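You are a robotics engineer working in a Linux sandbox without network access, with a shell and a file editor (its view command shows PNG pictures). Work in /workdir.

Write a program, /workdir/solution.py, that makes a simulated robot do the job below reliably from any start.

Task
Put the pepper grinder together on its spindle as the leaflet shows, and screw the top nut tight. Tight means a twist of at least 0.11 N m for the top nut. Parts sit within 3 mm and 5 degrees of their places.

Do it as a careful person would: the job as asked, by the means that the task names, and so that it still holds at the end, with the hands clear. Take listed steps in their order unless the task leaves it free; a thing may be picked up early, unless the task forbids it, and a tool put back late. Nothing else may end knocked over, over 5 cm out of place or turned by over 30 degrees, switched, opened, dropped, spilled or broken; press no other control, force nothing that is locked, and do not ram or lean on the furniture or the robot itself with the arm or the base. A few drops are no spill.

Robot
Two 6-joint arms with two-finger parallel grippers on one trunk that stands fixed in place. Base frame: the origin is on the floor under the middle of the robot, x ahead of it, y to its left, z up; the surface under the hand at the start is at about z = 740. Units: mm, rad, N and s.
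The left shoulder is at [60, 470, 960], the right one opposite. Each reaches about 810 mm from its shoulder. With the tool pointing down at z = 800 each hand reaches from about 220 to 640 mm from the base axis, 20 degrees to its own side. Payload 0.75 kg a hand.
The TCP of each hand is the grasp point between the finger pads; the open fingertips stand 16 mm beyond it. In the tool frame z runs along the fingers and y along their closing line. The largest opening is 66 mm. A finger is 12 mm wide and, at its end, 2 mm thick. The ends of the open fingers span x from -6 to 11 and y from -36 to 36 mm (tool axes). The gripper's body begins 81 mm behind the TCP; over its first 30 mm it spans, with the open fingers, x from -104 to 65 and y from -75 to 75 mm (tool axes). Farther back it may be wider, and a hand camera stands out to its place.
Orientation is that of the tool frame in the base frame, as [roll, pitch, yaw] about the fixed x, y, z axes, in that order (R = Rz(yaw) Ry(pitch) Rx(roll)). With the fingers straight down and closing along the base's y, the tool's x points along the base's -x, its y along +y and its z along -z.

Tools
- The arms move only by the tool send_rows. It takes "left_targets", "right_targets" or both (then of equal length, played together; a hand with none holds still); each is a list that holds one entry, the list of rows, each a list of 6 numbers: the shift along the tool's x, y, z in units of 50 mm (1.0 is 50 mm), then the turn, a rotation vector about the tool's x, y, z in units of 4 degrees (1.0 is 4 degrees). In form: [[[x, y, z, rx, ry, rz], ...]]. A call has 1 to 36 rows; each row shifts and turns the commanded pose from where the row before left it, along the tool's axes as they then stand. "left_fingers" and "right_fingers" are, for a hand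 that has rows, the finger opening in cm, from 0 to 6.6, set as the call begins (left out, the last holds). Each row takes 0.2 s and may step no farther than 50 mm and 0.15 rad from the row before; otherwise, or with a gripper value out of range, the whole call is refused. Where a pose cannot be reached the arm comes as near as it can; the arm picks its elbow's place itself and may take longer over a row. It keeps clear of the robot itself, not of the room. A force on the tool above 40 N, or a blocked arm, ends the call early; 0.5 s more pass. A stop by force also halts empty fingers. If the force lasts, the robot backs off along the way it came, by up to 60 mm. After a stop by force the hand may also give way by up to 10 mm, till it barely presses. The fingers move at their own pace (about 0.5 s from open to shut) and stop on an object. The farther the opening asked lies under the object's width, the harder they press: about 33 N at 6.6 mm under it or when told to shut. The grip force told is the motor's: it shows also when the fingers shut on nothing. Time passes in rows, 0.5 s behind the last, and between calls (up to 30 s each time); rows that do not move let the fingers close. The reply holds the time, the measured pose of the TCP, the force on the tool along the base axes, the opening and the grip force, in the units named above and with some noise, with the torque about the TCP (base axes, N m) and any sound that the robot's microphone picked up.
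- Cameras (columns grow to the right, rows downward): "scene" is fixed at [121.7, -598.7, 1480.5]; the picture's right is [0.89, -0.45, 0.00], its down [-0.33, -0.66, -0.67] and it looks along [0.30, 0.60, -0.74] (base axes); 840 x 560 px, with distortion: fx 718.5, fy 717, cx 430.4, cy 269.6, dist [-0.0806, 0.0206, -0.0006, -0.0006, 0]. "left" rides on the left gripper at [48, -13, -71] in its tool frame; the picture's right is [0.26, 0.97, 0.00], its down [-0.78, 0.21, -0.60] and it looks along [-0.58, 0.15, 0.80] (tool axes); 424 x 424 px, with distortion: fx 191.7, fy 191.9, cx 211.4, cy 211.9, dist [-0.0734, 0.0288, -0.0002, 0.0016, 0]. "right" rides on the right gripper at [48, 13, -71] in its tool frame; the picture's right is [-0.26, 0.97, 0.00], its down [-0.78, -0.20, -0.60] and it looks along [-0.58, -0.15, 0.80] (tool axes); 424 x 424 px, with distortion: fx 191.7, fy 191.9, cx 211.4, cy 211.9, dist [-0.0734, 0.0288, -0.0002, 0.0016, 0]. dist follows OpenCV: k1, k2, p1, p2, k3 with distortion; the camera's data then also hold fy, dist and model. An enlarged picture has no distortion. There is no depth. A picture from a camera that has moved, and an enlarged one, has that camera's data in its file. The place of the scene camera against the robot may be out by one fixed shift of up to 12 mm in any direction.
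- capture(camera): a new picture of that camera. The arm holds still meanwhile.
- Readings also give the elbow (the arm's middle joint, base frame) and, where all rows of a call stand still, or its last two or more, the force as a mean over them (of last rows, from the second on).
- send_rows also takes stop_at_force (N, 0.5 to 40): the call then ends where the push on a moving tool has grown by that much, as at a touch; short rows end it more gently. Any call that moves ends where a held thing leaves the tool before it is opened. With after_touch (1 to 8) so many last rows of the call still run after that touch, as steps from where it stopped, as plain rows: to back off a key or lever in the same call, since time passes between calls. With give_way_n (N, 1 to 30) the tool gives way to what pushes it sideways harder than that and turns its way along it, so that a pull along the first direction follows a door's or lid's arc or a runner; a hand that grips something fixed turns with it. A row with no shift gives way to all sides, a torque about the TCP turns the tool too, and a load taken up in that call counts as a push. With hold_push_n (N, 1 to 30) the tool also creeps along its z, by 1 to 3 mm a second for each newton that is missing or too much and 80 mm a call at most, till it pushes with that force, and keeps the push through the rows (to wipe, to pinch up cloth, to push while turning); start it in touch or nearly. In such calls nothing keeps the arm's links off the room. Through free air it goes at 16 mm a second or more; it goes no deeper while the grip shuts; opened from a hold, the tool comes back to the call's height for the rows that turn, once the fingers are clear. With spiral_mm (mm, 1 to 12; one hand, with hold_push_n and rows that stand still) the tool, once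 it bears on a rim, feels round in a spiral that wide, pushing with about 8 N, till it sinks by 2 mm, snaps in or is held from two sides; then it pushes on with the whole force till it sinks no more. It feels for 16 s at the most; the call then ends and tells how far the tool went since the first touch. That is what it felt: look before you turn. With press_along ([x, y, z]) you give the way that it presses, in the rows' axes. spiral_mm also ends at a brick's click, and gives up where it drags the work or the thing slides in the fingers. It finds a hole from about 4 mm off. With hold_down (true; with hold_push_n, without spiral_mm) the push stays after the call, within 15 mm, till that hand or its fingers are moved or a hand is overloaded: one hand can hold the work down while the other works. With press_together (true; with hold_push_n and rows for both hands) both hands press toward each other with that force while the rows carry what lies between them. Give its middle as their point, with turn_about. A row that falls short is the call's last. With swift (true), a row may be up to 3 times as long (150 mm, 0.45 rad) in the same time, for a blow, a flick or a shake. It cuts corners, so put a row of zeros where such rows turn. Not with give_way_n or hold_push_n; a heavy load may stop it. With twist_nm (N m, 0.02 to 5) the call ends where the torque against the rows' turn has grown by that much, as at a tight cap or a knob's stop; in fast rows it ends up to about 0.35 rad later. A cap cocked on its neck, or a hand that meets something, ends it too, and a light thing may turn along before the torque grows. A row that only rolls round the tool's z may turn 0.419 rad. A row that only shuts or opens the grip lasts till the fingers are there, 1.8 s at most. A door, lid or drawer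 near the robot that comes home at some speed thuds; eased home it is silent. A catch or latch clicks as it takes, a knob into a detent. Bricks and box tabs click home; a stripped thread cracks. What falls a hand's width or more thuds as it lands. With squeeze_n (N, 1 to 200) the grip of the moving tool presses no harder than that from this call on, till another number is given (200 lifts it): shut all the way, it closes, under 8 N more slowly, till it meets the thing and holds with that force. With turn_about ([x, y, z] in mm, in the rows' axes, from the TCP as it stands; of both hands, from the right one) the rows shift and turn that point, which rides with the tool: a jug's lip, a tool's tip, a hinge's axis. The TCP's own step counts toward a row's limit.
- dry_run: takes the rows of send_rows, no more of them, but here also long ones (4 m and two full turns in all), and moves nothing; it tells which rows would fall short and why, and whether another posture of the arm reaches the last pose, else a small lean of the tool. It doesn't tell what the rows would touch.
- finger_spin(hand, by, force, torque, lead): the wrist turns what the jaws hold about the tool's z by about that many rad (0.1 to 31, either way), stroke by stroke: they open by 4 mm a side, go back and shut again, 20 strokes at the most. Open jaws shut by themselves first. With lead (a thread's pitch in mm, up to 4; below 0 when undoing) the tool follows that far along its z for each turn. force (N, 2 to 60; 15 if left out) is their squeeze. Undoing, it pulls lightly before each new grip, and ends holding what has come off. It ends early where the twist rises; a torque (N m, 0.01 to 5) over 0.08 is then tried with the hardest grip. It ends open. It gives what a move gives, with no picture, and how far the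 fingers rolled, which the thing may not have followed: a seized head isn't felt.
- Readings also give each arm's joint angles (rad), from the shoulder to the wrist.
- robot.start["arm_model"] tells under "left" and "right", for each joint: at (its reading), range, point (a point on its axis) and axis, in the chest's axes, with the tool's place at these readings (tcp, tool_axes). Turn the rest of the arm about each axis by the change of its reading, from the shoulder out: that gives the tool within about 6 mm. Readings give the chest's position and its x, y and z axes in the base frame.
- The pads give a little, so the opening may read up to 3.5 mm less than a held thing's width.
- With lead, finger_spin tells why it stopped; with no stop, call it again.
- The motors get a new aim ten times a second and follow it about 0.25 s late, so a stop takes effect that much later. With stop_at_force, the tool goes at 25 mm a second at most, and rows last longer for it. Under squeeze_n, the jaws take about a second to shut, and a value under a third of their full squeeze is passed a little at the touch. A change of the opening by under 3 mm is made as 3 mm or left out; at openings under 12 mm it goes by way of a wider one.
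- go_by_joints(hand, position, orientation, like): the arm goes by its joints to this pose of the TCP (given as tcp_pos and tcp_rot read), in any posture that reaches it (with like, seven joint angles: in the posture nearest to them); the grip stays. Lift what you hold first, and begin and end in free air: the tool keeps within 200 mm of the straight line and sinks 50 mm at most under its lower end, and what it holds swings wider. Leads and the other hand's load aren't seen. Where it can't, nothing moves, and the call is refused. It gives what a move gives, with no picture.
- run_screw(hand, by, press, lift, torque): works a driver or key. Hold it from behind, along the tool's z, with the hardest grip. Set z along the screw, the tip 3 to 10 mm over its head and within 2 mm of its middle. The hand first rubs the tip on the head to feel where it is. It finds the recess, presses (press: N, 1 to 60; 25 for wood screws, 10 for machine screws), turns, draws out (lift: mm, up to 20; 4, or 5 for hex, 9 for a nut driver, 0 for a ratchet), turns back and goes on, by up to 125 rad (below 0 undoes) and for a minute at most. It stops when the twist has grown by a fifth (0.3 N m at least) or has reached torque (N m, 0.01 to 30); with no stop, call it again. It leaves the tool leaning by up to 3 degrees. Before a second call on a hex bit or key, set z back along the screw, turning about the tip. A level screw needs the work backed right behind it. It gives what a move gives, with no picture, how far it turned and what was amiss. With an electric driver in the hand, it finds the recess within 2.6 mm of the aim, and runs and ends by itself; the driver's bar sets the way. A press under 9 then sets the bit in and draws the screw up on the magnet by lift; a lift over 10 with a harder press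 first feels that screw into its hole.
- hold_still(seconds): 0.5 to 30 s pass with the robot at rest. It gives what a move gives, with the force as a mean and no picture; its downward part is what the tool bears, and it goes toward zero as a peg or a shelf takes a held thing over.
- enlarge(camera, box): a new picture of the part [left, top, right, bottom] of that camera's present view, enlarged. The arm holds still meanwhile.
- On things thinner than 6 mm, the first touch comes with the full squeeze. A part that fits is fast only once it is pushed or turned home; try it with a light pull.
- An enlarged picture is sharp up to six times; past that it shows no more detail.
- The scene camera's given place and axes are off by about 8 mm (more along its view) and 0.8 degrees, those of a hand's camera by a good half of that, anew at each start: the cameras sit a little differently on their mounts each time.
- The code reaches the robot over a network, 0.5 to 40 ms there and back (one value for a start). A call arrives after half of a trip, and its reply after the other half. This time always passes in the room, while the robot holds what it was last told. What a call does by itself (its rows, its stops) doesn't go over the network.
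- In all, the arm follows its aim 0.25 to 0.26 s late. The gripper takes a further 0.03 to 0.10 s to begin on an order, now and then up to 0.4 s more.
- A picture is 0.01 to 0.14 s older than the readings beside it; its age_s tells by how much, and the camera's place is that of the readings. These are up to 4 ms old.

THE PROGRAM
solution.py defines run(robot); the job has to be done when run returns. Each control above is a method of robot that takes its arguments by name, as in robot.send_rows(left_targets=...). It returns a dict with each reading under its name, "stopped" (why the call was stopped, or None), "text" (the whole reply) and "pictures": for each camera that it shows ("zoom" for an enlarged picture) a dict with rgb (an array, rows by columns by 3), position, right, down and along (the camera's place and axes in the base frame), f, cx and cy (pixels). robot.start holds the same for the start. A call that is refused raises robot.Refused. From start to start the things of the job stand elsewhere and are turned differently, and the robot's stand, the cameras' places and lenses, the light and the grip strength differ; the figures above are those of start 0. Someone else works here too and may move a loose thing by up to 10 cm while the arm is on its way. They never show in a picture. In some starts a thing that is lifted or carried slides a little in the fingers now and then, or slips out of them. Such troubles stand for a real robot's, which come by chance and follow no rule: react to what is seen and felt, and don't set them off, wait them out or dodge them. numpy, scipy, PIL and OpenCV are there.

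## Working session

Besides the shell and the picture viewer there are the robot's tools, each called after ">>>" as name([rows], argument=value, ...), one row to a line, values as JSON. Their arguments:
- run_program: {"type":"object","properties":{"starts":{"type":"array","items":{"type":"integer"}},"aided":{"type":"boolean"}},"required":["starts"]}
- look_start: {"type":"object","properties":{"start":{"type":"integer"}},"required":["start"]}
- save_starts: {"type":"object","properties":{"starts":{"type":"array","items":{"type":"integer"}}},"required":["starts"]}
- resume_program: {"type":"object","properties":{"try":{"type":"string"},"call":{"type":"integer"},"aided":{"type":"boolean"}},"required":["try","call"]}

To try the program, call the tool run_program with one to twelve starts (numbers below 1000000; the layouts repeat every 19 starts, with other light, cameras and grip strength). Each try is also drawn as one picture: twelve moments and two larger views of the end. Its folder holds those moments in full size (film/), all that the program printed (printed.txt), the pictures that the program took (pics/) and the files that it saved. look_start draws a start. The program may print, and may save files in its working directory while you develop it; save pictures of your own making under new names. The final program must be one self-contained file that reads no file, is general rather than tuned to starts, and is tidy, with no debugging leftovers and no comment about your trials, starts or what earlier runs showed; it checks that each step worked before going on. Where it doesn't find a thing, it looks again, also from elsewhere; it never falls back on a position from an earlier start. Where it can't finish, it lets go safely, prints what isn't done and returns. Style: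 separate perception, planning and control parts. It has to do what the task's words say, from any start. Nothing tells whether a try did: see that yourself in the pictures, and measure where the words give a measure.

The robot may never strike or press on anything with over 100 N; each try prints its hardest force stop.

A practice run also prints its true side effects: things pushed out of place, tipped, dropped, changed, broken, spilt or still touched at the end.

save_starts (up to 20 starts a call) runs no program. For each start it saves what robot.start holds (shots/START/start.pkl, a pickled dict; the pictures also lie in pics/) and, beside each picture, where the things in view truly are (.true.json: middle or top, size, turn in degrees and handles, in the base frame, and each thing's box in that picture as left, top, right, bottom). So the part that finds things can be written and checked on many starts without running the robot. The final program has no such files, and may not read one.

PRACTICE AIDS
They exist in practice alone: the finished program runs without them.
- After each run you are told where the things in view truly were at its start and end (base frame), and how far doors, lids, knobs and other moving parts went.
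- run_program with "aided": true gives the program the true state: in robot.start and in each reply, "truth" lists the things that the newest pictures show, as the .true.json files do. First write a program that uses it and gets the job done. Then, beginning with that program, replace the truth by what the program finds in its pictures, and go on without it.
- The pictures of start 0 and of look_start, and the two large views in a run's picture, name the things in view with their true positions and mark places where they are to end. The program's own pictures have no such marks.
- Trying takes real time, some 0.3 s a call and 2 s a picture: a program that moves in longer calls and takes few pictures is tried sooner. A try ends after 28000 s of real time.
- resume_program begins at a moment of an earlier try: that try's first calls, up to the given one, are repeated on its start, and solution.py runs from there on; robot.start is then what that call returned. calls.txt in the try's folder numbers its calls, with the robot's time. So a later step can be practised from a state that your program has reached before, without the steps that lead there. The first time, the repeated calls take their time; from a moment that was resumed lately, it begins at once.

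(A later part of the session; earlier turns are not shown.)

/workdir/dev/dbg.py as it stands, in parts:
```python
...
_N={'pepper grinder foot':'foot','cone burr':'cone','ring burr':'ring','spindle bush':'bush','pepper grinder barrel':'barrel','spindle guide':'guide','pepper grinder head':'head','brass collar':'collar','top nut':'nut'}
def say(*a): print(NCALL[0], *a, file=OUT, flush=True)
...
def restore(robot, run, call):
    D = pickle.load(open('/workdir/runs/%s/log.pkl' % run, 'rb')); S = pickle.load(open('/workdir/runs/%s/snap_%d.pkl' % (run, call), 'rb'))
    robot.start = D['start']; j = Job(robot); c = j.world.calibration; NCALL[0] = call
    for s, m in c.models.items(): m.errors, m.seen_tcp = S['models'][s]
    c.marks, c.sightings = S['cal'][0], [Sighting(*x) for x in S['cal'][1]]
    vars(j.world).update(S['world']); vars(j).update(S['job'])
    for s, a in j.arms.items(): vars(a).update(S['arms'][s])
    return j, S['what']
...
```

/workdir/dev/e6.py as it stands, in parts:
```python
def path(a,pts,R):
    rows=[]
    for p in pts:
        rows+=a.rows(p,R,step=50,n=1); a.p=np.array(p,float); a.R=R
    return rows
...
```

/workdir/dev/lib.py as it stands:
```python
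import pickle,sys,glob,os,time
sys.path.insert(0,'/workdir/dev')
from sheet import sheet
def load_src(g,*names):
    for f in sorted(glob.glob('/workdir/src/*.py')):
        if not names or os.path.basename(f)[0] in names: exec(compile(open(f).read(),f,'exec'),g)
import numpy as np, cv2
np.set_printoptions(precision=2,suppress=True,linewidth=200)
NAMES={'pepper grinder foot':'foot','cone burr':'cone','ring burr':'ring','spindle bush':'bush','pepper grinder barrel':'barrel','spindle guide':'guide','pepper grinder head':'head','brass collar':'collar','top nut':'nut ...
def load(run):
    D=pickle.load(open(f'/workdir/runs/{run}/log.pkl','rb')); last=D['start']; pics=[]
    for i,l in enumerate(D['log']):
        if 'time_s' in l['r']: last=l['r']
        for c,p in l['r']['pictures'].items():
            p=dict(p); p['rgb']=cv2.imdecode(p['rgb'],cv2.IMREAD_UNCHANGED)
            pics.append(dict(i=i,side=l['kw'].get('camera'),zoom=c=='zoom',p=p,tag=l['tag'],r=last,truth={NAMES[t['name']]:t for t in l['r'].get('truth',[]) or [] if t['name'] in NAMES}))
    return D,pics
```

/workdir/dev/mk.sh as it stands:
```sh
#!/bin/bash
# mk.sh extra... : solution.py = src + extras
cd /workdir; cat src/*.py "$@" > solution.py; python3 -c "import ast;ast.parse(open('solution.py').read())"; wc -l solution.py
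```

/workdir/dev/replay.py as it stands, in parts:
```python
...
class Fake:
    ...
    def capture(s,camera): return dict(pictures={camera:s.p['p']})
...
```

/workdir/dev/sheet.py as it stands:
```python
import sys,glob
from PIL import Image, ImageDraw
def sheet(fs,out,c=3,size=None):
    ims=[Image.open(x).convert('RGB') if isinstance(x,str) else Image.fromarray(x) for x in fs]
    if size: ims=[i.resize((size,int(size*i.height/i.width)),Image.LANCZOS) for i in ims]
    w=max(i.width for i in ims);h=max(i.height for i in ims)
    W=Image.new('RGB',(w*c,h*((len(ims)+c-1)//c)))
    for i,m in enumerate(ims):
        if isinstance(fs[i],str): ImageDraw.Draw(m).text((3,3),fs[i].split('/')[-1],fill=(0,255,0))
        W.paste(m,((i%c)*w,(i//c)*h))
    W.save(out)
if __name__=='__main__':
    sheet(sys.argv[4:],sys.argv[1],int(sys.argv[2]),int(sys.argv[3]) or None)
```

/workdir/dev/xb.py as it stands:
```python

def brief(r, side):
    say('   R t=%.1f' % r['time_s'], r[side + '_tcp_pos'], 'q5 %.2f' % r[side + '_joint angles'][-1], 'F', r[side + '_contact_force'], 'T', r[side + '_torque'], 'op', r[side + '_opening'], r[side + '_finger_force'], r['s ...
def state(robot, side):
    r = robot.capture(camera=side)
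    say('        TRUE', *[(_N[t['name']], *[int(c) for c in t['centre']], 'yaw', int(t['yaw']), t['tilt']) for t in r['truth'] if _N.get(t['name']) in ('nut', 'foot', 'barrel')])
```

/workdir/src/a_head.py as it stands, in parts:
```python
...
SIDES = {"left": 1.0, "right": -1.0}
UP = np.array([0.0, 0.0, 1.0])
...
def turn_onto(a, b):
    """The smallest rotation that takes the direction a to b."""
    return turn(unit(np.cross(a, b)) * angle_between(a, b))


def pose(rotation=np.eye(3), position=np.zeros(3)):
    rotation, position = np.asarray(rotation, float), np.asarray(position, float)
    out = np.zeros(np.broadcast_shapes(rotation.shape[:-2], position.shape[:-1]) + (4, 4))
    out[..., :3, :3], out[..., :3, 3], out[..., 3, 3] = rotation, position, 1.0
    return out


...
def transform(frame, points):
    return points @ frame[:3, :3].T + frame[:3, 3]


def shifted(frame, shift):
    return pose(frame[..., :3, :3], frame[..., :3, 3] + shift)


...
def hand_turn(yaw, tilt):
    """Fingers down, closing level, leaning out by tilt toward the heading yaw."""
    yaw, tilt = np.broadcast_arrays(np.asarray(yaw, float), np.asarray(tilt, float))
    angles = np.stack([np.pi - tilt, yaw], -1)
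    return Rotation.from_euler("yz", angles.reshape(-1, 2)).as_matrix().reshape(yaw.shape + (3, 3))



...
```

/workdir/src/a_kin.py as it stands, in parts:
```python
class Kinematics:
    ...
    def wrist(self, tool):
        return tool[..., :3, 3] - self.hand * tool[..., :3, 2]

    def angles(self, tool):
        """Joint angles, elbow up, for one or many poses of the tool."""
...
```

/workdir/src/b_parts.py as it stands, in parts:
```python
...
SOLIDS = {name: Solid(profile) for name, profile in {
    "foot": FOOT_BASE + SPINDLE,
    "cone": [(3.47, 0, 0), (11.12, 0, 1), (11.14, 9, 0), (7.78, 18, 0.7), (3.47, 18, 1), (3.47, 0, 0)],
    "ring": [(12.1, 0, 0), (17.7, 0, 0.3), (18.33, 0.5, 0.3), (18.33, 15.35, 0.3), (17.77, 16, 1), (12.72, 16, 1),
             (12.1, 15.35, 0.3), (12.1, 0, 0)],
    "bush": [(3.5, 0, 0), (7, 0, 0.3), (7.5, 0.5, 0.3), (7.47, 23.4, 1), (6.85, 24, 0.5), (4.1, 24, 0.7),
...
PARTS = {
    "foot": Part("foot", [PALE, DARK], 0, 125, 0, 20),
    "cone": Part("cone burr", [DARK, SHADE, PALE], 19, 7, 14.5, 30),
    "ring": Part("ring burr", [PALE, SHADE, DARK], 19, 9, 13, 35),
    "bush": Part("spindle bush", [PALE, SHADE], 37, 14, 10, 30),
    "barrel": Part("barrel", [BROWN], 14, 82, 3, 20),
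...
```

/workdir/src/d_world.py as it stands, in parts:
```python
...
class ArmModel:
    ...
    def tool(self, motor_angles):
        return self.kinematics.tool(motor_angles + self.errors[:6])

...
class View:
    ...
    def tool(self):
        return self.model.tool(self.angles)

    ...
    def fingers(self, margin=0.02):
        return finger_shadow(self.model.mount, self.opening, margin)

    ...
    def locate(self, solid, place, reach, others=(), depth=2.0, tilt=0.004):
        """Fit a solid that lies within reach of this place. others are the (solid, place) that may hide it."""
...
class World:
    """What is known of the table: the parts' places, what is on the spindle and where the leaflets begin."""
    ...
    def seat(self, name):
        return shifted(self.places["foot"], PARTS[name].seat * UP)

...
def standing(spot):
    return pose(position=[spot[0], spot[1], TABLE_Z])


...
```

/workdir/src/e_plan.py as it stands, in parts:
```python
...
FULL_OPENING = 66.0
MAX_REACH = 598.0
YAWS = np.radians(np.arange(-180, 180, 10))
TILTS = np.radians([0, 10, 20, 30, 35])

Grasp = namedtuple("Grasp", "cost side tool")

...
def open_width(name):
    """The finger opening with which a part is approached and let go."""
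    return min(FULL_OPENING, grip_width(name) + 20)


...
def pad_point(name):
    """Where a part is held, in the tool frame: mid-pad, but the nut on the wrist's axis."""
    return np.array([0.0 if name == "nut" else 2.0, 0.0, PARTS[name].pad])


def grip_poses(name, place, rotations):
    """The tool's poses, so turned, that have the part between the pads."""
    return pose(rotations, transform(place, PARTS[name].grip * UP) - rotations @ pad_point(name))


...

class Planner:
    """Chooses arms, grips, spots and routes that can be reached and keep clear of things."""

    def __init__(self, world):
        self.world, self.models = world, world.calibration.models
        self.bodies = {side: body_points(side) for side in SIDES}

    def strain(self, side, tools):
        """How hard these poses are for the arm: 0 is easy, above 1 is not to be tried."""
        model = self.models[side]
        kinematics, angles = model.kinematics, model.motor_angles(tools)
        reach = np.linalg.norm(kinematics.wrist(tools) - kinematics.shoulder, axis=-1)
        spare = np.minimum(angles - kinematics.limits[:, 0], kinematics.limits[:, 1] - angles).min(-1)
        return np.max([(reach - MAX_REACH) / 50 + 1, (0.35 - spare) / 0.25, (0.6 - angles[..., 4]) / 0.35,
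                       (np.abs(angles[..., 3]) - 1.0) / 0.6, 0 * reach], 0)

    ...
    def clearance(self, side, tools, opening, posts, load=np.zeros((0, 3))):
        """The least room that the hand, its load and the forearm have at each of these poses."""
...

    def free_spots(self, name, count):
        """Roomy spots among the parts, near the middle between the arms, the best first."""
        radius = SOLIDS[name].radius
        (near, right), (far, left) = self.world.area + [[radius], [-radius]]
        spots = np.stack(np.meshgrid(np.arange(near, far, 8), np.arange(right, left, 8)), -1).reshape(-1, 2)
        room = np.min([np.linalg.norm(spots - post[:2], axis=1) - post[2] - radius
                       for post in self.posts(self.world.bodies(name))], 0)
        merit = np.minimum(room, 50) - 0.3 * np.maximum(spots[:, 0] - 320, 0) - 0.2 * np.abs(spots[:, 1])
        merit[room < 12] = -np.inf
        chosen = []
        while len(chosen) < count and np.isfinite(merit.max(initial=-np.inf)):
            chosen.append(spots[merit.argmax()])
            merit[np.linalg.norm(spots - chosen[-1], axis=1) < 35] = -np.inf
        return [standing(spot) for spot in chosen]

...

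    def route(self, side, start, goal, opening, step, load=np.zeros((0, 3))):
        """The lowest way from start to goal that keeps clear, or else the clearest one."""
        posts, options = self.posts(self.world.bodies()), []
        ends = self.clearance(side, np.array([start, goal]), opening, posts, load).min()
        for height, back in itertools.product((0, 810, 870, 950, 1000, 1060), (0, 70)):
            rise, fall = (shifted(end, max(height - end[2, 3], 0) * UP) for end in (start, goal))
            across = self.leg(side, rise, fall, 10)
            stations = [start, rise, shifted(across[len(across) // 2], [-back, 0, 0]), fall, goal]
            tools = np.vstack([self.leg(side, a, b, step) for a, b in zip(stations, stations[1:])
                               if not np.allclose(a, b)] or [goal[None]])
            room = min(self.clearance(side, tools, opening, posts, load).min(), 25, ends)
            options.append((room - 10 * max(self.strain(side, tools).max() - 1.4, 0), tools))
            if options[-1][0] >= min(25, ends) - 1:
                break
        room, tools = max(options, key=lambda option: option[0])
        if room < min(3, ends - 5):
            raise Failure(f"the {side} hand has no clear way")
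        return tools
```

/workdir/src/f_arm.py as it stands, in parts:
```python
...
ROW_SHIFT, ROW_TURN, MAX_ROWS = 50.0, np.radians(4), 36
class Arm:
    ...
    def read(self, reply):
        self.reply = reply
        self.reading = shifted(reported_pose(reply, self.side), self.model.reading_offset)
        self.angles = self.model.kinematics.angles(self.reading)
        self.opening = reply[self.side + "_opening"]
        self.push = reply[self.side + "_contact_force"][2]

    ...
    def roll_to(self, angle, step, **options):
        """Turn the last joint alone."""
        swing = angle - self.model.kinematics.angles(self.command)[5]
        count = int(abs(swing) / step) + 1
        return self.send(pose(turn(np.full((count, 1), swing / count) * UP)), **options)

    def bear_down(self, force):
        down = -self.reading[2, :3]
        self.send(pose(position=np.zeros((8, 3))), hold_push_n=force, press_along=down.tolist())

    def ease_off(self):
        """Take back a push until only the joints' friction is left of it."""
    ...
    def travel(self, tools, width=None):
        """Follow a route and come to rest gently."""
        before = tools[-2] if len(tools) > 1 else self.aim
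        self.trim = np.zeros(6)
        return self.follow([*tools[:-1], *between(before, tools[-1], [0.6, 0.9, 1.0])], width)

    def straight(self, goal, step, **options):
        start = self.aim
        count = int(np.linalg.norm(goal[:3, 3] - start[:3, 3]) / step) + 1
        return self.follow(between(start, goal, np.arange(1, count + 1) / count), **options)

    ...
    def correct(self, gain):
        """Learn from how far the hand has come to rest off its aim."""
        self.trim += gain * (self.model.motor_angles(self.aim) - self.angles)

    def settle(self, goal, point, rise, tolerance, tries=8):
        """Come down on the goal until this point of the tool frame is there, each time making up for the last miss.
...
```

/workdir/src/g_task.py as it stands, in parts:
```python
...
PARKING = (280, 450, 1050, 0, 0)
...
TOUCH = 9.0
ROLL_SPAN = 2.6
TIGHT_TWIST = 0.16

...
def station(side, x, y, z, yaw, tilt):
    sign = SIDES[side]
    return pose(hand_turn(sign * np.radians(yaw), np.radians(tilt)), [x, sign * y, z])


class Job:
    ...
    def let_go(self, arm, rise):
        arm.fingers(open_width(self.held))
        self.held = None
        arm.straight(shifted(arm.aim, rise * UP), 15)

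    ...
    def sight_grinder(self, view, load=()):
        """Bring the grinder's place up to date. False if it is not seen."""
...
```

```bash
cd /workdir && grep SNAP runs/021_start1/out.txt | tail -2; grep SNAP runs/021_start3/out.txt | tail -1; sed -n 570,584p runs/021_start1/calls.txt | cut -c1-150
cat > dev/x6.py <<'EOF'

def experiment(robot):
    side = 'right'
    def yaws():
        r = robot.capture(camera=side); t = {_N.get(t['name']): t for t in r['truth']}
        f, n, b, h = (t.get(k, {}) for k in ('foot', 'nut', 'barrel', 'head'))
        return 'foot %s yaw %s tilt %s nut %s rel %s barrel %s head %s' % (f.get('centre'), f.get('yaw'), f.get('tilt'), n.get('centre'), (n.get('yaw', 0) - f.get('yaw', 0)) % 360, b.get('yaw'), h.get('yaw'))
    def rows(n, a, **k):
        return robot.send_rows(right_targets=[[[0, 0, 0, 0, 0, a / ROW_TURN]] * n], **k)
    r = rows(8, 0, hold_push_n=8); brief(r, side); say(yaws())
    r = rows(18, 0.15, hold_push_n=8); brief(r, side); say(yaws())
    for k in range(16):
        r = rows(2, 0.075, hold_push_n=8)
        say('q5 %.2f' % r['right_joint angles'][-1], 'z', r['right_tcp_pos'][2], 'Fz', r['right_contact_force'][2], 'Tz', r['right_torque'][2], 'op', r['right_opening'], yaws())
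EOF
dev/mk.sh dev/dbg.py dev/xb.py dev/x6.py
```

```text
432 SNAP nut
467 SNAP screw
508 SNAP screw
570 551.4 s capture
571 551.4 s enlarge
572 551.5 s enlarge
573 552.5 s send_rows
574 554.0 s send_rows
575 555.5 s send_rows
576 557.0 s send_rows
577 558.5 s send_rows
578 560.0 s send_rows
579 561.5 s send_rows
580 562.6 s send_rows
581 564.8 s send_rows
582 574.3 s send_rows
583 575.2 s send_rows
584 575.9 s send_rows
1561 solution.py
```

>>> resume_program(try="021_start1", call=580, aided=true)

```text
start 1: the program ran to its end; ended at 584 s after 36 calls; force stops 0; side effects: pm nut is still touched; picture: runs/022_start1/film.png
truly, at the start (base frame, mm): pepper grinder foot middle [432.0, -123.0, 823.0], turned 78.0 degrees; cone burr middle [454.0, 38.0, 749.0], turned -13.0 degrees; ring burr middle [349.0, 104.0, 748.0], turned 73.0 degrees; spindle bush middle [338.0, 22.0, 752.0], turned 64.0 degrees; pepper grinder barrel middle [424.0, 141.0, 787.0], turned 17.0 degrees; spindle guide middle [276.0, -190.0, 747.0], turned -118.0 degrees; pepper grinder head middle [367.0, 280.0, 756.0], turned -107.0 degrees; brass collar middle [475.0, -243.0, 744.0], turned 159.0 degrees; top nut middle [382.0, -19.0, 750.0], turned 21.0 degrees; leaflet middle [624.0, -65.0, 873.0], turned -90.0 degrees; fountain tower middle [790.0, -85.0, 824.0], turned 90.0 degrees; fountain auger middle [785.0, 10.0, 829.0], turned 90.0 degrees; leaflet middle [616.0, 360.0, 873.0], turned 90.0 degrees
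truly, at the end (base frame, mm): pepper grinder foot middle [279.0, -40.0, 823.0], turned 52.0 degrees; cone burr middle [279.0, -39.0, 768.0], turned -12.0 degrees; ring burr middle [279.0, -38.0, 767.0], turned 8.0 degrees; spindle bush middle [278.0, -40.0, 789.0], turned 25.0 degrees; pepper grinder barrel middle [278.0, -40.0, 801.0], turned -41.0 degrees; spindle guide middle [279.0, -40.0, 849.0], turned 146.0 degrees; pepper grinder head middle [279.0, -40.0, 873.0], turned -113.0 degrees; brass collar middle [279.0, -40.0, 893.0], turned -156.0 degrees; top nut middle [279.0, -40.0, 907.0], turned -9.0 degrees; leaflet middle [624.0, -65.0, 873.0], turned -90.0 degrees; leaflet middle [616.0, 360.0, 873.0], turned 90.0 degrees
```

```bash
cd /workdir; cut -c1-220 runs/022_start1/out.txt
```

```text
1    R t=564.8 [280.6, -46.9, 920.3] q5 -2.60 F [3.1, 5.7, 11.6] T [-0.27, -0.08, 0.02] op 19.8 32.9  
2 foot [279.0, -41.0, 824.0] yaw 78.0 tilt 0 nut [279.0, -40.0, 908.0] rel 183.0 barrel -15.0 head -85.0
3    R t=568.9 [280.9, -46.6, 919.6] q5 0.09 F [-1.8, -2.1, 9.8] T [0.08, -0.29, 0.08] op 19.8 33.3  
4 foot [278.0, -41.0, 824.0] yaw 77.0 tilt 0 nut [279.0, -40.0, 907.0] rel 30.0 barrel -15.0 head -86.0
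6 q5 0.24 z 919.5 Fz 10.4 Tz 0.05 op 19.8 foot [278.0, -41.0, 824.0] yaw 77.0 tilt 0 nut [279.0, -40.0, 907.0] rel 21.0 barrel -15.0 head -86.0
8 q5 0.38 z 919.5 Fz 14.7 Tz 0.12 op 19.8 foot [278.0, -40.0, 824.0] yaw 77.0 tilt 0 nut [279.0, -40.0, 907.0] rel 13.0 barrel -16.0 head -86.0
10 q5 0.54 z 919.4 Fz 11.2 Tz 0.07 op 19.8 foot [278.0, -40.0, 824.0] yaw 77.0 tilt 0 nut [279.0, -40.0, 907.0] rel 5.0 barrel -16.0 head -86.0
12 q5 0.69 z 919.3 Fz 10.8 Tz 0.07 op 19.8 foot [278.0, -40.0, 824.0] yaw 77.0 tilt 0 nut [279.0, -40.0, 907.0] rel 356.0 barrel -16.0 head -87.0
14 q5 0.84 z 919.3 Fz 12.3 Tz 0.1 op 19.8 foot [278.0, -40.0, 824.0] yaw 77.0 tilt 0 nut [279.0, -40.0, 907.0] rel 347.0 barrel -16.0 head -87.0
16 q5 0.99 z 919.2 Fz 13.5 Tz 0.14 op 19.8 foot [278.0, -40.0, 824.0] yaw 76.0 tilt 0 nut [279.0, -40.0, 907.0] rel 340.0 barrel -16.0 head -87.0
18 q5 1.14 z 919.3 Fz 6.5 Tz 0.06 op 19.8 foot [278.0, -40.0, 824.0] yaw 76.0 tilt 0 nut [278.0, -40.0, 907.0] rel 332.0 barrel -17.0 head -87.0
20 q5 1.28 z 919.2 Fz 12.0 Tz 0.14 op 19.8 foot [278.0, -40.0, 824.0] yaw 76.0 tilt 0 nut [278.0, -40.0, 907.0] rel 324.0 barrel -17.0 head -88.0
22 q5 1.43 z 919.1 Fz 9.8 Tz 0.1 op 19.8 foot [278.0, -40.0, 823.0] yaw 75.0 tilt 0 nut [278.0, -39.0, 907.0] rel 316.0 barrel -18.0 head -89.0
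24 q5 1.58 z 919.1 Fz 13.4 Tz 0.2 op 19.8 foot [278.0, -39.0, 823.0] yaw 74.0 tilt 0 nut [278.0, -39.0, 907.0] rel 309.0 barrel -19.0 head -89.0
26 q5 1.73 z 919.0 Fz 9.4 Tz 0.24 op 19.8 foot [278.0, -39.0, 823.0] yaw 71.0 tilt 0 nut [278.0, -39.0, 907.0] rel 305.0 barrel -21.0 head -92.0
28 q5 1.88 z 918.3 Fz 11.1 Tz 0.12 op 19.3 foot [278.0, -39.0, 823.0] yaw 71.0 tilt 0 nut [278.0, -39.0, 907.0] rel 304.0 barrel -22.0 head -93.0
30 q5 2.03 z 917.9 Fz 10.9 Tz 0.13 op 19.1 foot [278.0, -39.0, 823.0] yaw 69.0 tilt 0 nut [278.0, -39.0, 907.0] rel 304.0 barrel -24.0 head -95.0
32 q5 2.18 z 917.4 Fz 13.0 Tz 0.17 op 19.1 foot [278.0, -39.0, 823.0] yaw 65.0 tilt 0 nut [278.0, -39.0, 907.0] rel 302.0 barrel -28.0 head -99.0
34 q5 2.32 z 917.2 Fz 14.2 Tz 0.26 op 19.1 foot [278.0, -38.0, 823.0] yaw 60.0 tilt 0 nut [278.0, -38.0, 907.0] rel 299.0 barrel -33.0 head -105.0
36 q5 2.47 z 917.4 Fz 11.9 Tz 0.22 op 19.1 foot [279.0, -40.0, 823.0] yaw 52.0 tilt 0 nut [279.0, -40.0, 907.0] rel 299.0 barrel -41.0 head -113.0
```

```bash
cd /workdir && cat > dev/t_hold.py <<'EOF'
import sys; sys.path.insert(0,'/workdir/dev')
from lib import *
load_src(globals())
st=pickle.load(open('/workdir/shots/0/start.pkl','rb'))
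w=World(st); w.wall=580; P=Planner(w)
K=P.models['left'].kinematics
for foot in [(280,-40),(340,0),(440,-76),(420,100),(300,120),(400,-150)]:
    print(foot)
    for h in range(-150,-20,15):
        R=hand_turn(np.radians(h),np.radians(75)); T=pose(R,np.r_[foot,812]-R@[2,0,3]); B=shifted(T,-70*R[:,2])
        print('  ',h,np.degrees(K.angles(T)).round(),np.degrees(K.angles(B)).round(),'reach %.0f'%np.linalg.norm(K.wrist(T)-K.shoulder),K.wrist(T).round(),P.clearance('left',np.array([T,B]),66,[]))
print(np.degrees(K.angles(station('left',*PARKING))))
EOF
python3 dev/t_hold.py
```

```text
(280, -40)
   -150 [-47.  -9.  37. -70.  94. 120.] [-40.  -5.  25. -69. 103. 115.] reach 575 [449.  58. 866.] [28.56 46.67]
   -135 [-46. -19.  60. -79.  80. 129.] [-39. -21.  60. -74.  86. 129.] reach 525 [418.  98. 866.] [28.56 46.67]
   -120 [-47. -26.  77. -93.  68. 138.] [-39. -31.  82. -87.  73. 139.] reach 475 [378. 129. 866.] [28.56 46.67]
   -105 [ -50.  -32.   89. -113.   59.  149.] [ -42.  -38.   99. -107.   64.  152.] reach 431 [331. 149. 866.] [28.56 46.67]
   -90 [ -55.  -35.   99. -137.   54.  162.] [ -48.  -42.  112. -132.   60.  165.] reach 395 [280. 155. 866.] [28.56 46.67]
   -75 [ -62.  -37.  103. -164.   53.  174.] [ -59.  -44.  119. -163.   60.  175.] reach 375 [229. 149. 866.] [28.56 46.67]
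   -60 [ -70.  -37.  104.  167.   53. -175.] [ -73.  -44.  119.  166.   60. -176.] reach 374 [182. 129. 866.] [28.56 46.67]
   -45 [ -78.  -35.   99.  140.   54. -163.] [ -84.  -43.  113.  136.   60. -166.] reach 392 [142.  98. 866.] [28.56 46.67]
   -30 [ -83.  -32.   91.  115.   58. -151.] [ -91.  -38.  101.  109.   64. -153.] reach 426 [111.  58. 866.] [28.56 46.67]
(340, 0)
   -150 [-40.  -3.  25. -68. 102. 117.] [-34.   7.   0. -70. 113. 105.] reach 591 [509.  98. 866.] [28.56 -2.8 ]
   -135 [-38. -16.  53. -74.  86. 127.] [-31. -16.  49. -70.  93. 125.] reach 542 [478. 138. 866.] [28.56 37.82]
   -120 [-39. -24.  71. -86.  73. 135.] [-30. -28.  74. -80.  79. 135.] reach 492 [438. 169. 866.] [28.56 46.67]
   -105 [ -40.  -30.   86. -103.   63.  145.] [-32. -35.  93. -96.  68. 147.] reach 444 [391. 189. 866.] [28.56 46.67]
   -90 [ -44.  -34.   97. -125.   57.  157.] [ -36.  -41.  108. -119.   62.  159.] reach 403 [340. 195. 866.] [28.56 46.67]
   -75 [ -51.  -37.  103. -151.   54.  169.] [ -46.  -44.  118. -147.   61.  171.] reach 375 [289. 189. 866.] [28.56 46.67]
   -60 [ -59.  -37.  106. -179.   54.  179.] [ -58.  -45.  122. -178.   62.  180.] reach 364 [242. 169. 866.] [28.56 46.67]
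   -45 [ -67.  -37.  104.  154.   54. -170.] [ -72.  -44.  119.  150.   61. -172.] reach 373 [202. 138. 866.] [28.56 46.67]
   -30 [ -73.  -35.   97.  127.   57. -158.] [ -81.  -41.  109.  122.   62. -161.] reach 400 [171.  98. 866.] [28.56 46.67]
(440, -76)
   -150 [-39.   8.   0. -72. 108. 103.] [-34.   6.   0. -71. 113. 103.] reach 715 [609.  22. 866.] [ -49.68 -102.8 ]
   -135 [-38.   8.   0. -74.  94. 100.] [-32.   6.   0. -73. 100. 100.] reach 666 [578.  62. 866.] [-19.8  -62.18]
   -120 [-38.   9.   0. -76.  80.  96.] [-32.   7.   0. -75.  86.  96.] reach 616 [538.  93. 866.] [23.02 -5.36]
   -105 [-40. -11.  41. -89.  61. 117.] [-33. -19.  54. -88.  67. 122.] reach 567 [491. 113. 866.] [28.56 46.67]
   -90 [ -43.  -19.   60. -108.   48.  131.] [ -37.  -28.   75. -108.   54.  138.] reach 526 [440. 119. 866.] [28.56 46.67]
   -75 [ -47.  -24.   70. -135.   39.  149.] [ -43.  -34.   88. -136.   47.  155.] reach 495 [389. 113. 866.] [28.56 46.67]
   -60 [ -53.  -26.   75. -168.   35.  172.] [ -52.  -36.   95. -169.   44.  174.] reach 480 [342.  93. 866.] [28.56 46.67]
   -45 [ -59.  -25.   74.  156.   36. -164.] [ -62.  -36.   93.  157.   44. -167.] reach 484 [302.  62. 866.] [28.56 46.67]
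   -30 [ -65.  -23.   67.  124.   42. -143.] [ -70.  -32.   85.  125.   49. -149.] reach 504 [271.  22. 866.] [28.56 46.67]
(420, 100)
   -150 [-27.   3.  12. -65. 116. 115.] [-22.   7.   0. -67. 124. 109.] reach 603 [589. 198. 866.] [-29.68 -82.8 ]
   -135 [-25. -13.  46. -66.  98. 127.] [-19.  -9.  33. -65. 107. 121.] reach 557 [558. 238. 866.] [  0.2  -42.18]
   -120 [-24. -22.  66. -75.  84. 134.] [-16. -23.  63. -70.  91. 132.] reach 509 [518. 269. 866.] [28.56 14.64]
   -105 [-24. -29.  82. -88.  73. 142.] [-15. -32.  84. -81.  78. 141.] reach 459 [471. 289. 866.] [28.56 46.67]
   -90 [ -26.  -33.   95. -106.   64.  151.] [-17. -39. 102. -98.  69. 152.] reach 411 [420. 295. 866.] [28.56 46.67]
   -75 [ -30.  -37.  105. -128.   60.  162.] [ -22.  -43.  116. -121.   65.  164.] reach 371 [369. 289. 866.] [28.56 46.67]
   -60 [ -37.  -39.  111. -154.   59.  172.] [ -32.  -46.  125. -150.   66.  174.] reach 344 [322. 269. 866.] [28.56 46.67]
   -45 [ -46.  -39.  113.  179.   59. -180.] [ -47.  -46.  128.  178.   67. -180.] reach 335 [282. 238. 866.] [28.56 46.67]
   -30 [ -55.  -39.  110.  151.   59. -171.] [ -61.  -46.  124.  147.   65. -174.] reach 346 [251. 198. 866.] [28.56 46.67]
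(300, 120)
   -150 [-32. -25.  72. -59.  97. 143.] [-25. -22.  61. -55. 105. 139.] reach 490 [469. 218. 866.] [28.56 37.2 ]
   -135 [-29. -30.  86. -69.  86. 147.] [-21. -30.  80. -62.  93. 144.] reach 444 [438. 258. 866.] [28.56 46.67]
   -120 [-28. -35.  99. -82.  77. 153.] [-18. -37.  98. -72.  83. 151.] reach 394 [398. 289. 866.] [28.56 46.67]
   -105 [-29. -39. 110. -99.  71. 161.] [-17. -43. 114. -87.  75. 160.] reach 345 [351. 309. 866.] [28.56 46.67]
   -90 [ -33.  -41.  121. -120.   69.  170.] [ -20.  -46.  128. -108.   72.  172.] reach 301 [300. 315. 866.] [28.56 46.67]
   -75 [ -40.  -42.  128. -145.   72.  177.] [ -29.  -47.  139. -135.   76. -178.] reach 266 [249. 309. 866.] [28.56 46.67]
   -60 [ -52.  -42.  132. -172.   74.  180.] [ -48.  -46.  145. -169.   84. -178.] reach 249 [202. 289. 866.] [28.56 46.67]
   -45 [ -64.  -42.  131.  161.   73. -179.] [-72. -47. 144. 154.  81. 177.] reach 253 [162. 258. 866.] [28.56 46.67]
   -30 [ -74.  -42.  125.  134.   70. -175.] [ -87.  -47.  135.  123.   74. -178.] reach 278 [131. 218. 866.] [28.56 46.67]
(400, -150)
   -150 [-46.   7.   0. -73. 102. 101.] [-41.   6.   0. -72. 107. 101.] reach 736 [569. -52. 866.] [ -9.68 -62.8 ]
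   -135 [-45.   8.   0. -75.  88.  98.] [-40.   6.   0. -74.  94.  98.] reach 685 [538. -12. 866.] [ 20.2  -22.18]
   -120 [-46.   8.   0. -77.  73.  94.] [-40.   7.   0. -76.  79.  94.] reach 635 [498.  19. 866.] [28.56 34.64]
   -105 [-48.  -4.  27. -87.  54. 107.] [-42. -16.  48. -91.  59. 119.] reach 590 [451.  39. 866.] [28.56 46.67]
   -90 [ -51.  -14.   49. -109.   40.  126.] [ -46.  -25.   69. -114.   47.  137.] reach 552 [400.  45. 866.] [28.56 46.67]
   -75 [ -56.  -19.   59. -141.   30.  150.] [ -53.  -30.   81. -146.   39.  158.] reach 528 [349.  39. 866.] [28.56 46.67]
   -60 [ -62.  -20.   62.  176.   27. -177.] [ -62.  -32.   84.  177.   37. -178.] reach 521 [302.  19. 866.] [28.56 46.67]
   -45 [ -67.  -18.   58.  135.   31. -145.] [ -70.  -30.   79.  140.   40. -154.] reach 531 [262. -12. 866.] [28.56 46.67]
   -30 [ -72.  -13.   46.  105.   42. -123.] [ -77.  -24.   66.  109.   49. -134.] reach 558 [231. -52. 866.] [28.56 46.67]
[  -5.22 -104.94  106.07    0.     88.87   -5.22]
```

```bash
cd /workdir && cat > dev/ed.py <<'EOF'
def sub(path, a, b, n=1):
    path='/workdir/'+path
    s=open(path).read(); assert s.count(a)==n,(path,a[:60],s.count(a))
    open(path,'w').write(s.replace(a,b))
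def cut(path, a, b, new):
    """replace from the start of a up to the start of b"""
    path='/workdir/'+path
    s=open(path).read(); i=s.index(a); j=s.index(b,i+1) if b else len(s)
    open(path,'w').write(s[:i]+new+s[j:])
EOF
python3 - <<'EOF'
import sys; sys.path.insert(0,'/workdir/dev')
from ed import *
sub('src/e_plan.py','''    def strain(self, side, tools):
''','''    def strain(self, side, tools, easy_twist=1.0):
''')
sub('src/e_plan.py','(np.abs(angles[..., 3]) - 1.0) / 0.6','(np.abs(angles[..., 3]) - easy_twist) / 0.6')
sub('src/e_plan.py','''class Planner:''','''def steady_poses(foot, rotations):
    """The tool's poses, so turned, that have the waist of the fitted barrel between the pads."""
    return pose(rotations, transform(foot, STEADY_HEIGHT * UP) - rotations @ STEADY_PAD)


def backed_off(tools):
    return shifted(tools, -STEADY_APPROACH * tools[..., :3, 2])


class Planner:''')
sub('src/e_plan.py','''Grasp = namedtuple''','''STEADY_TILT, STEADY_HEIGHT, STEADY_APPROACH = np.radians(75), 72.0, 65.0
STEADY_PAD = np.array([2.0, 0.0, 3.0])

Grasp = namedtuple''')
sub('src/e_plan.py','''    def free_spots(self''','''    def steadying(self, side, foot):
        """The best grasp of the fitted barrel from the hand's own side; its cost is infinite if there is none."""
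        tools = steady_poses(foot, hand_turn(-SIDES[side] * np.radians(np.arange(70, 140, 5)), STEADY_TILT))
        strain = np.max([self.strain(side, each, 1.8) for each in (tools, backed_off(tools))], 0)
        room = np.min([self.clearance(side, each, FULL_OPENING, []) for each in (tools, backed_off(tools))], 0)
        costs = np.where((strain <= 1) & (room > 15), strain ** 2 + 3 * np.clip(1 - room / 28, 0, 1) ** 2, np.inf)
        return Grasp(costs.min(), side, tools[costs.argmin()])

    def tightening(self, foot):
        """The best grasps of the nut on the spindle, at the start of a stroke, and of the barrel by the other hand."""
        pairs = []
        for side, other in itertools.permutations(SIDES):
            kinematics = self.models[side].kinematics
            waist = np.arctan2(*(foot[:3, 3] - kinematics.shoulder)[1::-1])
            tools = grip_poses("nut", shifted(foot, PARTS["nut"].seat * UP),
                               hand_turn(waist + ROLL_SPAN * np.linspace(1, -1, 9), 0))
            cost = self.costs(side, tools, (0, 40), open_width("nut"), []).max()
            pairs.append((Grasp(cost, side, tools[0]), self.steadying(other, foot)))
        return min(pairs, key=lambda pair: pair[0].cost + pair[1].cost)

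    def free_spots(self''')
sub('src/e_plan.py','''    def route(self''','''    def swing(self, side, start, end):
        """Poses on the way on which all joints turn evenly from start to end."""
        kinematics = self.models[side].kinematics
        first, last = kinematics.angles(start), kinematics.angles(end)
        return kinematics.tool(np.linspace(first, last, int(np.abs(last - first).max() / 0.08) + 2)[1:])

    def route(self''')
sub('src/g_task.py','ROLL_SPAN = 2.6\n','')
sub('src/e_plan.py','MAX_REACH = 598.0\n','MAX_REACH = 598.0\nROLL_SPAN = 2.6\n')
EOF
cat > dev/t_hold.py <<'EOF'
import sys; sys.path.insert(0,'/workdir/dev')
from lib import *
load_src(globals())
st=pickle.load(open('/workdir/shots/0/start.pkl','rb'))
w=World(st); w.wall=570; P=Planner(w)
for x in (270,320,370,420,460):
  for y in (-160,-80,0,60,130):
    foot=standing((x,y)); t,h=P.tightening(foot)
    if not np.isfinite(t.cost+h.cost): print((x,y),'--',t.cost,h.cost); continue
    K=P.models[h.side].kinematics
    path=P.swing(h.side,station(h.side,*PARKING),backed_off(h.tool))
    room=P.clearance(h.side,path,66,[(x,y,29,915)])
    print((x,y),t.side,'%.2f'%t.cost,np.degrees(P.models[t.side].kinematics.angles(t.tool)).round(),h.side,'%.2f'%h.cost,np.degrees(K.angles(h.tool)).round(),len(path),'room %.0f'%room.min(),room.argmin(),path[:,:3,3].min(0).round(),path[:,:3,3].max(0).round())
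EOF
python3 dev/t_hold.py
```

```text
(270, -160) right 0.07 [  56.  -70.   96.    0.   64. -149.] left 0.24 [ -61.  -22.   65. -118.   44.  139.] 33 room 28 32 [281. -96. 832.] [ 330.  430. 1045.]
(270, -80) right 0.07 [  62.  -58.   78.    0.   70. -149.] left 0.01 [ -53.  -27.   79. -107.   58.  142.] 33 room 28 32 [286. -19. 832.] [ 320.  434. 1045.]
(270, 0) right 0.11 [  66.  -44.   55.    0.   79. -149.] left 0.00 [-45. -32.  91. -99.  67. 148.] 34 room 28 33 [285.  59. 832.] [ 309.  436. 1044.]
(270, 60) left 0.07 [ -63.  -55.   73.    0.   72. -149.] right 0.01 [  50.  -27.   79.  101.   63. -141.] 33 room 28 32 [ 286. -435.  832.] [ 323.    1. 1045.]
(270, 130) left 0.07 [ -58.  -66.   90.    0.   66. -149.] right 0.12 [  58.  -24.   70.  113.   50. -139.] 33 room 28 32 [ 287. -432.  832.] [ 327.   67. 1045.]
(320, -160) right 0.07 [  50.  -65.   88.    0.   67. -149.] left 0.43 [ -58.  -19.   60. -117.   41.  136.] 33 room 28 32 [289. -95. 832.] [ 352.  431. 1046.]
(320, -80) right 0.07 [  56.  -54.   71.    0.   73. -149.] left 0.07 [ -49.  -25.   73. -106.   56.  139.] 33 room 28 32 [287. -17. 832.] [ 345.  434. 1045.]
(320, 0) right 0.56 [  61.  -39.   45.    0.   84. -149.] left 0.00 [-41. -30.  86. -99.  66. 145.] 33 room 28 32 [285.  61. 832.] [ 342.  436. 1044.]
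(320, 60) left 0.07 [ -58.  -50.   65.    0.   75. -149.] right 0.02 [  48.  -27.   78.  107.   58. -141.] 33 room 28 32 [ 286. -434.  832.] [ 341.   -3. 1045.]
(320, 130) left 0.07 [ -53.  -61.   82.    0.   69. -149.] right 0.24 [  56.  -23.   69.  120.   45. -141.] 34 room 28 33 [ 288. -432.  832.] [ 341.   65. 1045.]
(370, -160) right 0.07 [  45.  -59.   80.    0.   70. -149.] left 0.58 [ -56.  -18.   57. -125.   35.  139.] 34 room 28 33 [289. -95. 832.] [ 378.  430. 1046.]
(370, -80) right 0.07 [  52.  -48.   61.    0.   77. -149.] left 0.10 [ -47.  -24.   71. -113.   51.  139.] 33 room 28 32 [288. -15. 832.] [ 376.  433. 1045.]
(370, 0) right 1.52 [  57.  -31.   30.    0.   90. -149.] left 0.00 [ -39.  -29.   84. -105.   61.  144.] 34 room 28 33 [286.  64. 832.] [ 381.  436. 1044.]
(370, 60) left 0.10 [ -53.  -44.   55.    0.   79. -149.] right 0.08 [  46.  -26.   76.  113.   53. -142.] 33 room 28 32 [ 287. -434.  832.] [ 376.   -5. 1045.]
(370, 130) left 0.07 [ -48.  -55.   73.    0.   72. -149.] right 0.34 [  53.  -20.   62.  119.   42. -137.] 33 room 28 32 [ 289. -431.  832.] [ 377.   65. 1046.]
(420, -160) -- inf 0.0
(420, -80) right 0.39 [  47.  -40.   48.    0.   82. -149.] left 0.24 [ -46.  -23.   68. -120.   44.  141.] 34 room 28 33 [288. -15. 832.] [ 414.  433. 1045.]
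(420, 0) -- inf 0.02931105944611225
(420, 60) left 0.83 [ -49.  -36.   41.    0.   86. -149.] right 0.16 [  43.  -23.   69.  112.   50. -138.] 33 room 28 32 [ 288. -434.  832.] [ 420.   -5. 1045.]
(420, 130) left 0.07 [ -43.  -48.   62.    0.   76. -149.] right 0.62 [  51.  -18.   58.  126.   35. -140.] 34 room 28 33 [ 289. -431.  832.] [ 412.   66. 1046.]
(460, -160) -- inf 0.0
(460, -80) right 1.79 [  44.  -32.   33.    0.   89. -149.] left 0.37 [ -44.  -20.   62. -120.   41.  138.] 33 room 28 32 [289. -16. 832.] [ 449.  432. 1046.]
(460, 0) -- inf 0.07811667165192672
(460, 60) -- inf 0.28483971100213157
(460, 130) left 0.90 [ -40.  -42.   50.    0.   81. -149.] right 0.91 [  50.  -15.   51.  125.   31. -137.] 34 room 28 33 [ 290. -430.  832.] [ 446.   67. 1047.]
```

```bash
cd /workdir && cat > dev/x7.py <<'EOF'

def yaws(robot, side):
    r = robot.capture(camera=side); t = {_N.get(t['name']): t for t in r['truth']}
    f, n, b, h = (t.get(k, {}) for k in ('foot', 'nut', 'barrel', 'head'))
    say('   Y foot %s yaw %s tilt %s nut %s rel %s barrel %s %s %s head %s' % (f.get('centre'), f.get('yaw'), f.get('tilt'), n.get('centre'), (n.get('yaw', 0) - f.get('yaw', 0)) % 360, b.get('centre'), b.get('yaw'), b.get('tilt'), h.get('yaw')))

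def experiment(robot):
    job, (_, side, rotation) = restore(robot, RUN, CALL)
    for a in job.arms.values(): a.read(robot._r.start)
    arm, world = job.arms[side], job.world
    arm.bear_down(5); arm.roll_to(ROLL_SPAN, 0.3, hold_push_n=5, twist_nm=0.2); arm.ease_off()
    job.let_go(arm, 30)
    arm.roll_to(-ROLL_SPAN, 0.41)
    view = arm.view()
    job.sight_grinder(view, [(SOLIDS["nut"], shifted(world.seat("nut"), 6 * UP))])
    turner, grasp = job.planner.tightening(world.places['foot'])
    say('pair', turner.side, turner.cost, grasp.side, grasp.cost)
    holder = job.arms[grasp.side]
    holder.travel(job.planner.swing(holder.side, holder.aim, backed_off(grasp.tool)), FULL_OPENING)
    holder.correct(1.0)
    v = holder.view()
    fit = v.locate(SOLIDS['barrel'], world.seat('barrel'), 15, depth=5.0, tilt=0.04)
    say('axis', fit.place[:3, 2])
    foot = shifted(fit.place, -14 * fit.place[:3, 2])
    goal = steady_poses(foot, turn_onto(UP, foot[:3, 2]) @ grasp.tool[:3, :3])
    holder.straight(backed_off(goal), 10); holder.correct(1.0)
    holder.straight(goal, 10); holder.correct(1.0)
    holder.settle(goal, STEADY_PAD, 10, 1.0)
    v = holder.view(); v.locate(SOLIDS['barrel'], fit.place, 5, depth=5.0, tilt=0.04)
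    yaws(robot, side)
    holder.fingers(0)
    yaws(robot, side); yaws(robot, 'scene')
    gap = 6
    for k in range(10):
        view = arm.view()
        job.sight_grinder(view, [(SOLIDS["nut"], shifted(world.seat("nut"), gap * UP))])
        fit = view.locate(SOLIDS["nut"], shifted(world.seat("nut"), gap * UP), 3, depth=1.0)
        goal = grip_poses("nut", fit.place, turn_onto(arm.tool[:3, 2], -UP) @ arm.tool[:3, :3])
        arm.straight(shifted(goal, 8 * UP), 12)
        arm.correct(1.0)
        arm.settle(goal, pad_point("nut"), 14, 0.8)
        arm.fingers(0)
        tight = not arm.roll_to(ROLL_SPAN, 0.3 if gap > 2 else 0.15, twist_nm=0.2)
        yaws(robot, side); brief(arm.reply, holder.side)
        gap = max(gap - 0.83, 0)
        job.held = 'nut'; job.let_go(arm, 30)
        if tight: break
        arm.roll_to(-ROLL_SPAN, 0.41)
    holder.fingers(66); holder.straight(backed_off(holder.aim), 15)
    yaws(robot, side)
EOF
echo "RUN, CALL = '021_start3', 508" > dev/xr.py; dev/mk.sh dev/dbg.py dev/xb.py dev/x7.py dev/xr.py
```

```text
1636 solution.py
```

>>> resume_program(try="021_start3", call=508, aided=true)

```text
start 3: the program ran to its end; ended at 620 s after 126 calls; force stops 0; side effects: none; picture: runs/023_start3/film.png
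truly, at the start (base frame, mm): pepper grinder foot middle [451.0, -107.0, 823.0], turned 143.0 degrees; cone burr middle [337.0, -277.0, 749.0], turned -127.0 degrees; ring burr middle [452.0, 137.0, 748.0], turned -158.0 degrees; spindle bush middle [345.0, -21.0, 752.0], turned -116.0 degrees; pepper grinder barrel middle [332.0, 124.0, 787.0], turned -81.0 degrees; spindle guide middle [342.0, -117.0, 747.0], turned 50.0 degrees; pepper grinder head middle [408.0, 24.0, 756.0], turned 157.0 degrees; brass collar middle [479.0, -4.0, 744.0], turned 5.0 degrees; top nut middle [428.0, -315.0, 750.0], turned -94.0 degrees; leaflet middle [674.0, -115.0, 873.0], turned -90.0 degrees; leaflet middle [666.0, 310.0, 873.0], turned 90.0 degrees
truly, at the end (base frame, mm): pepper grinder foot middle [437.0, -84.0, 823.0], turned 115.0 degrees; pepper grinder barrel middle [437.0, -83.0, 801.0], turned -127.0 degrees; spindle guide middle [437.0, -84.0, 849.0], turned 90.0 degrees; pepper grinder head middle [437.0, -85.0, 873.0], turned 166.0 degrees; brass collar middle [437.0, -85.0, 893.0], turned 6.0 degrees; top nut middle [437.0, -84.0, 907.0], turned -129.0 degrees; leaflet middle [674.0, -115.0, 873.0], turned -90.0 degrees; leaflet middle [666.0, 310.0, 873.0], turned 90.0 degrees
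```

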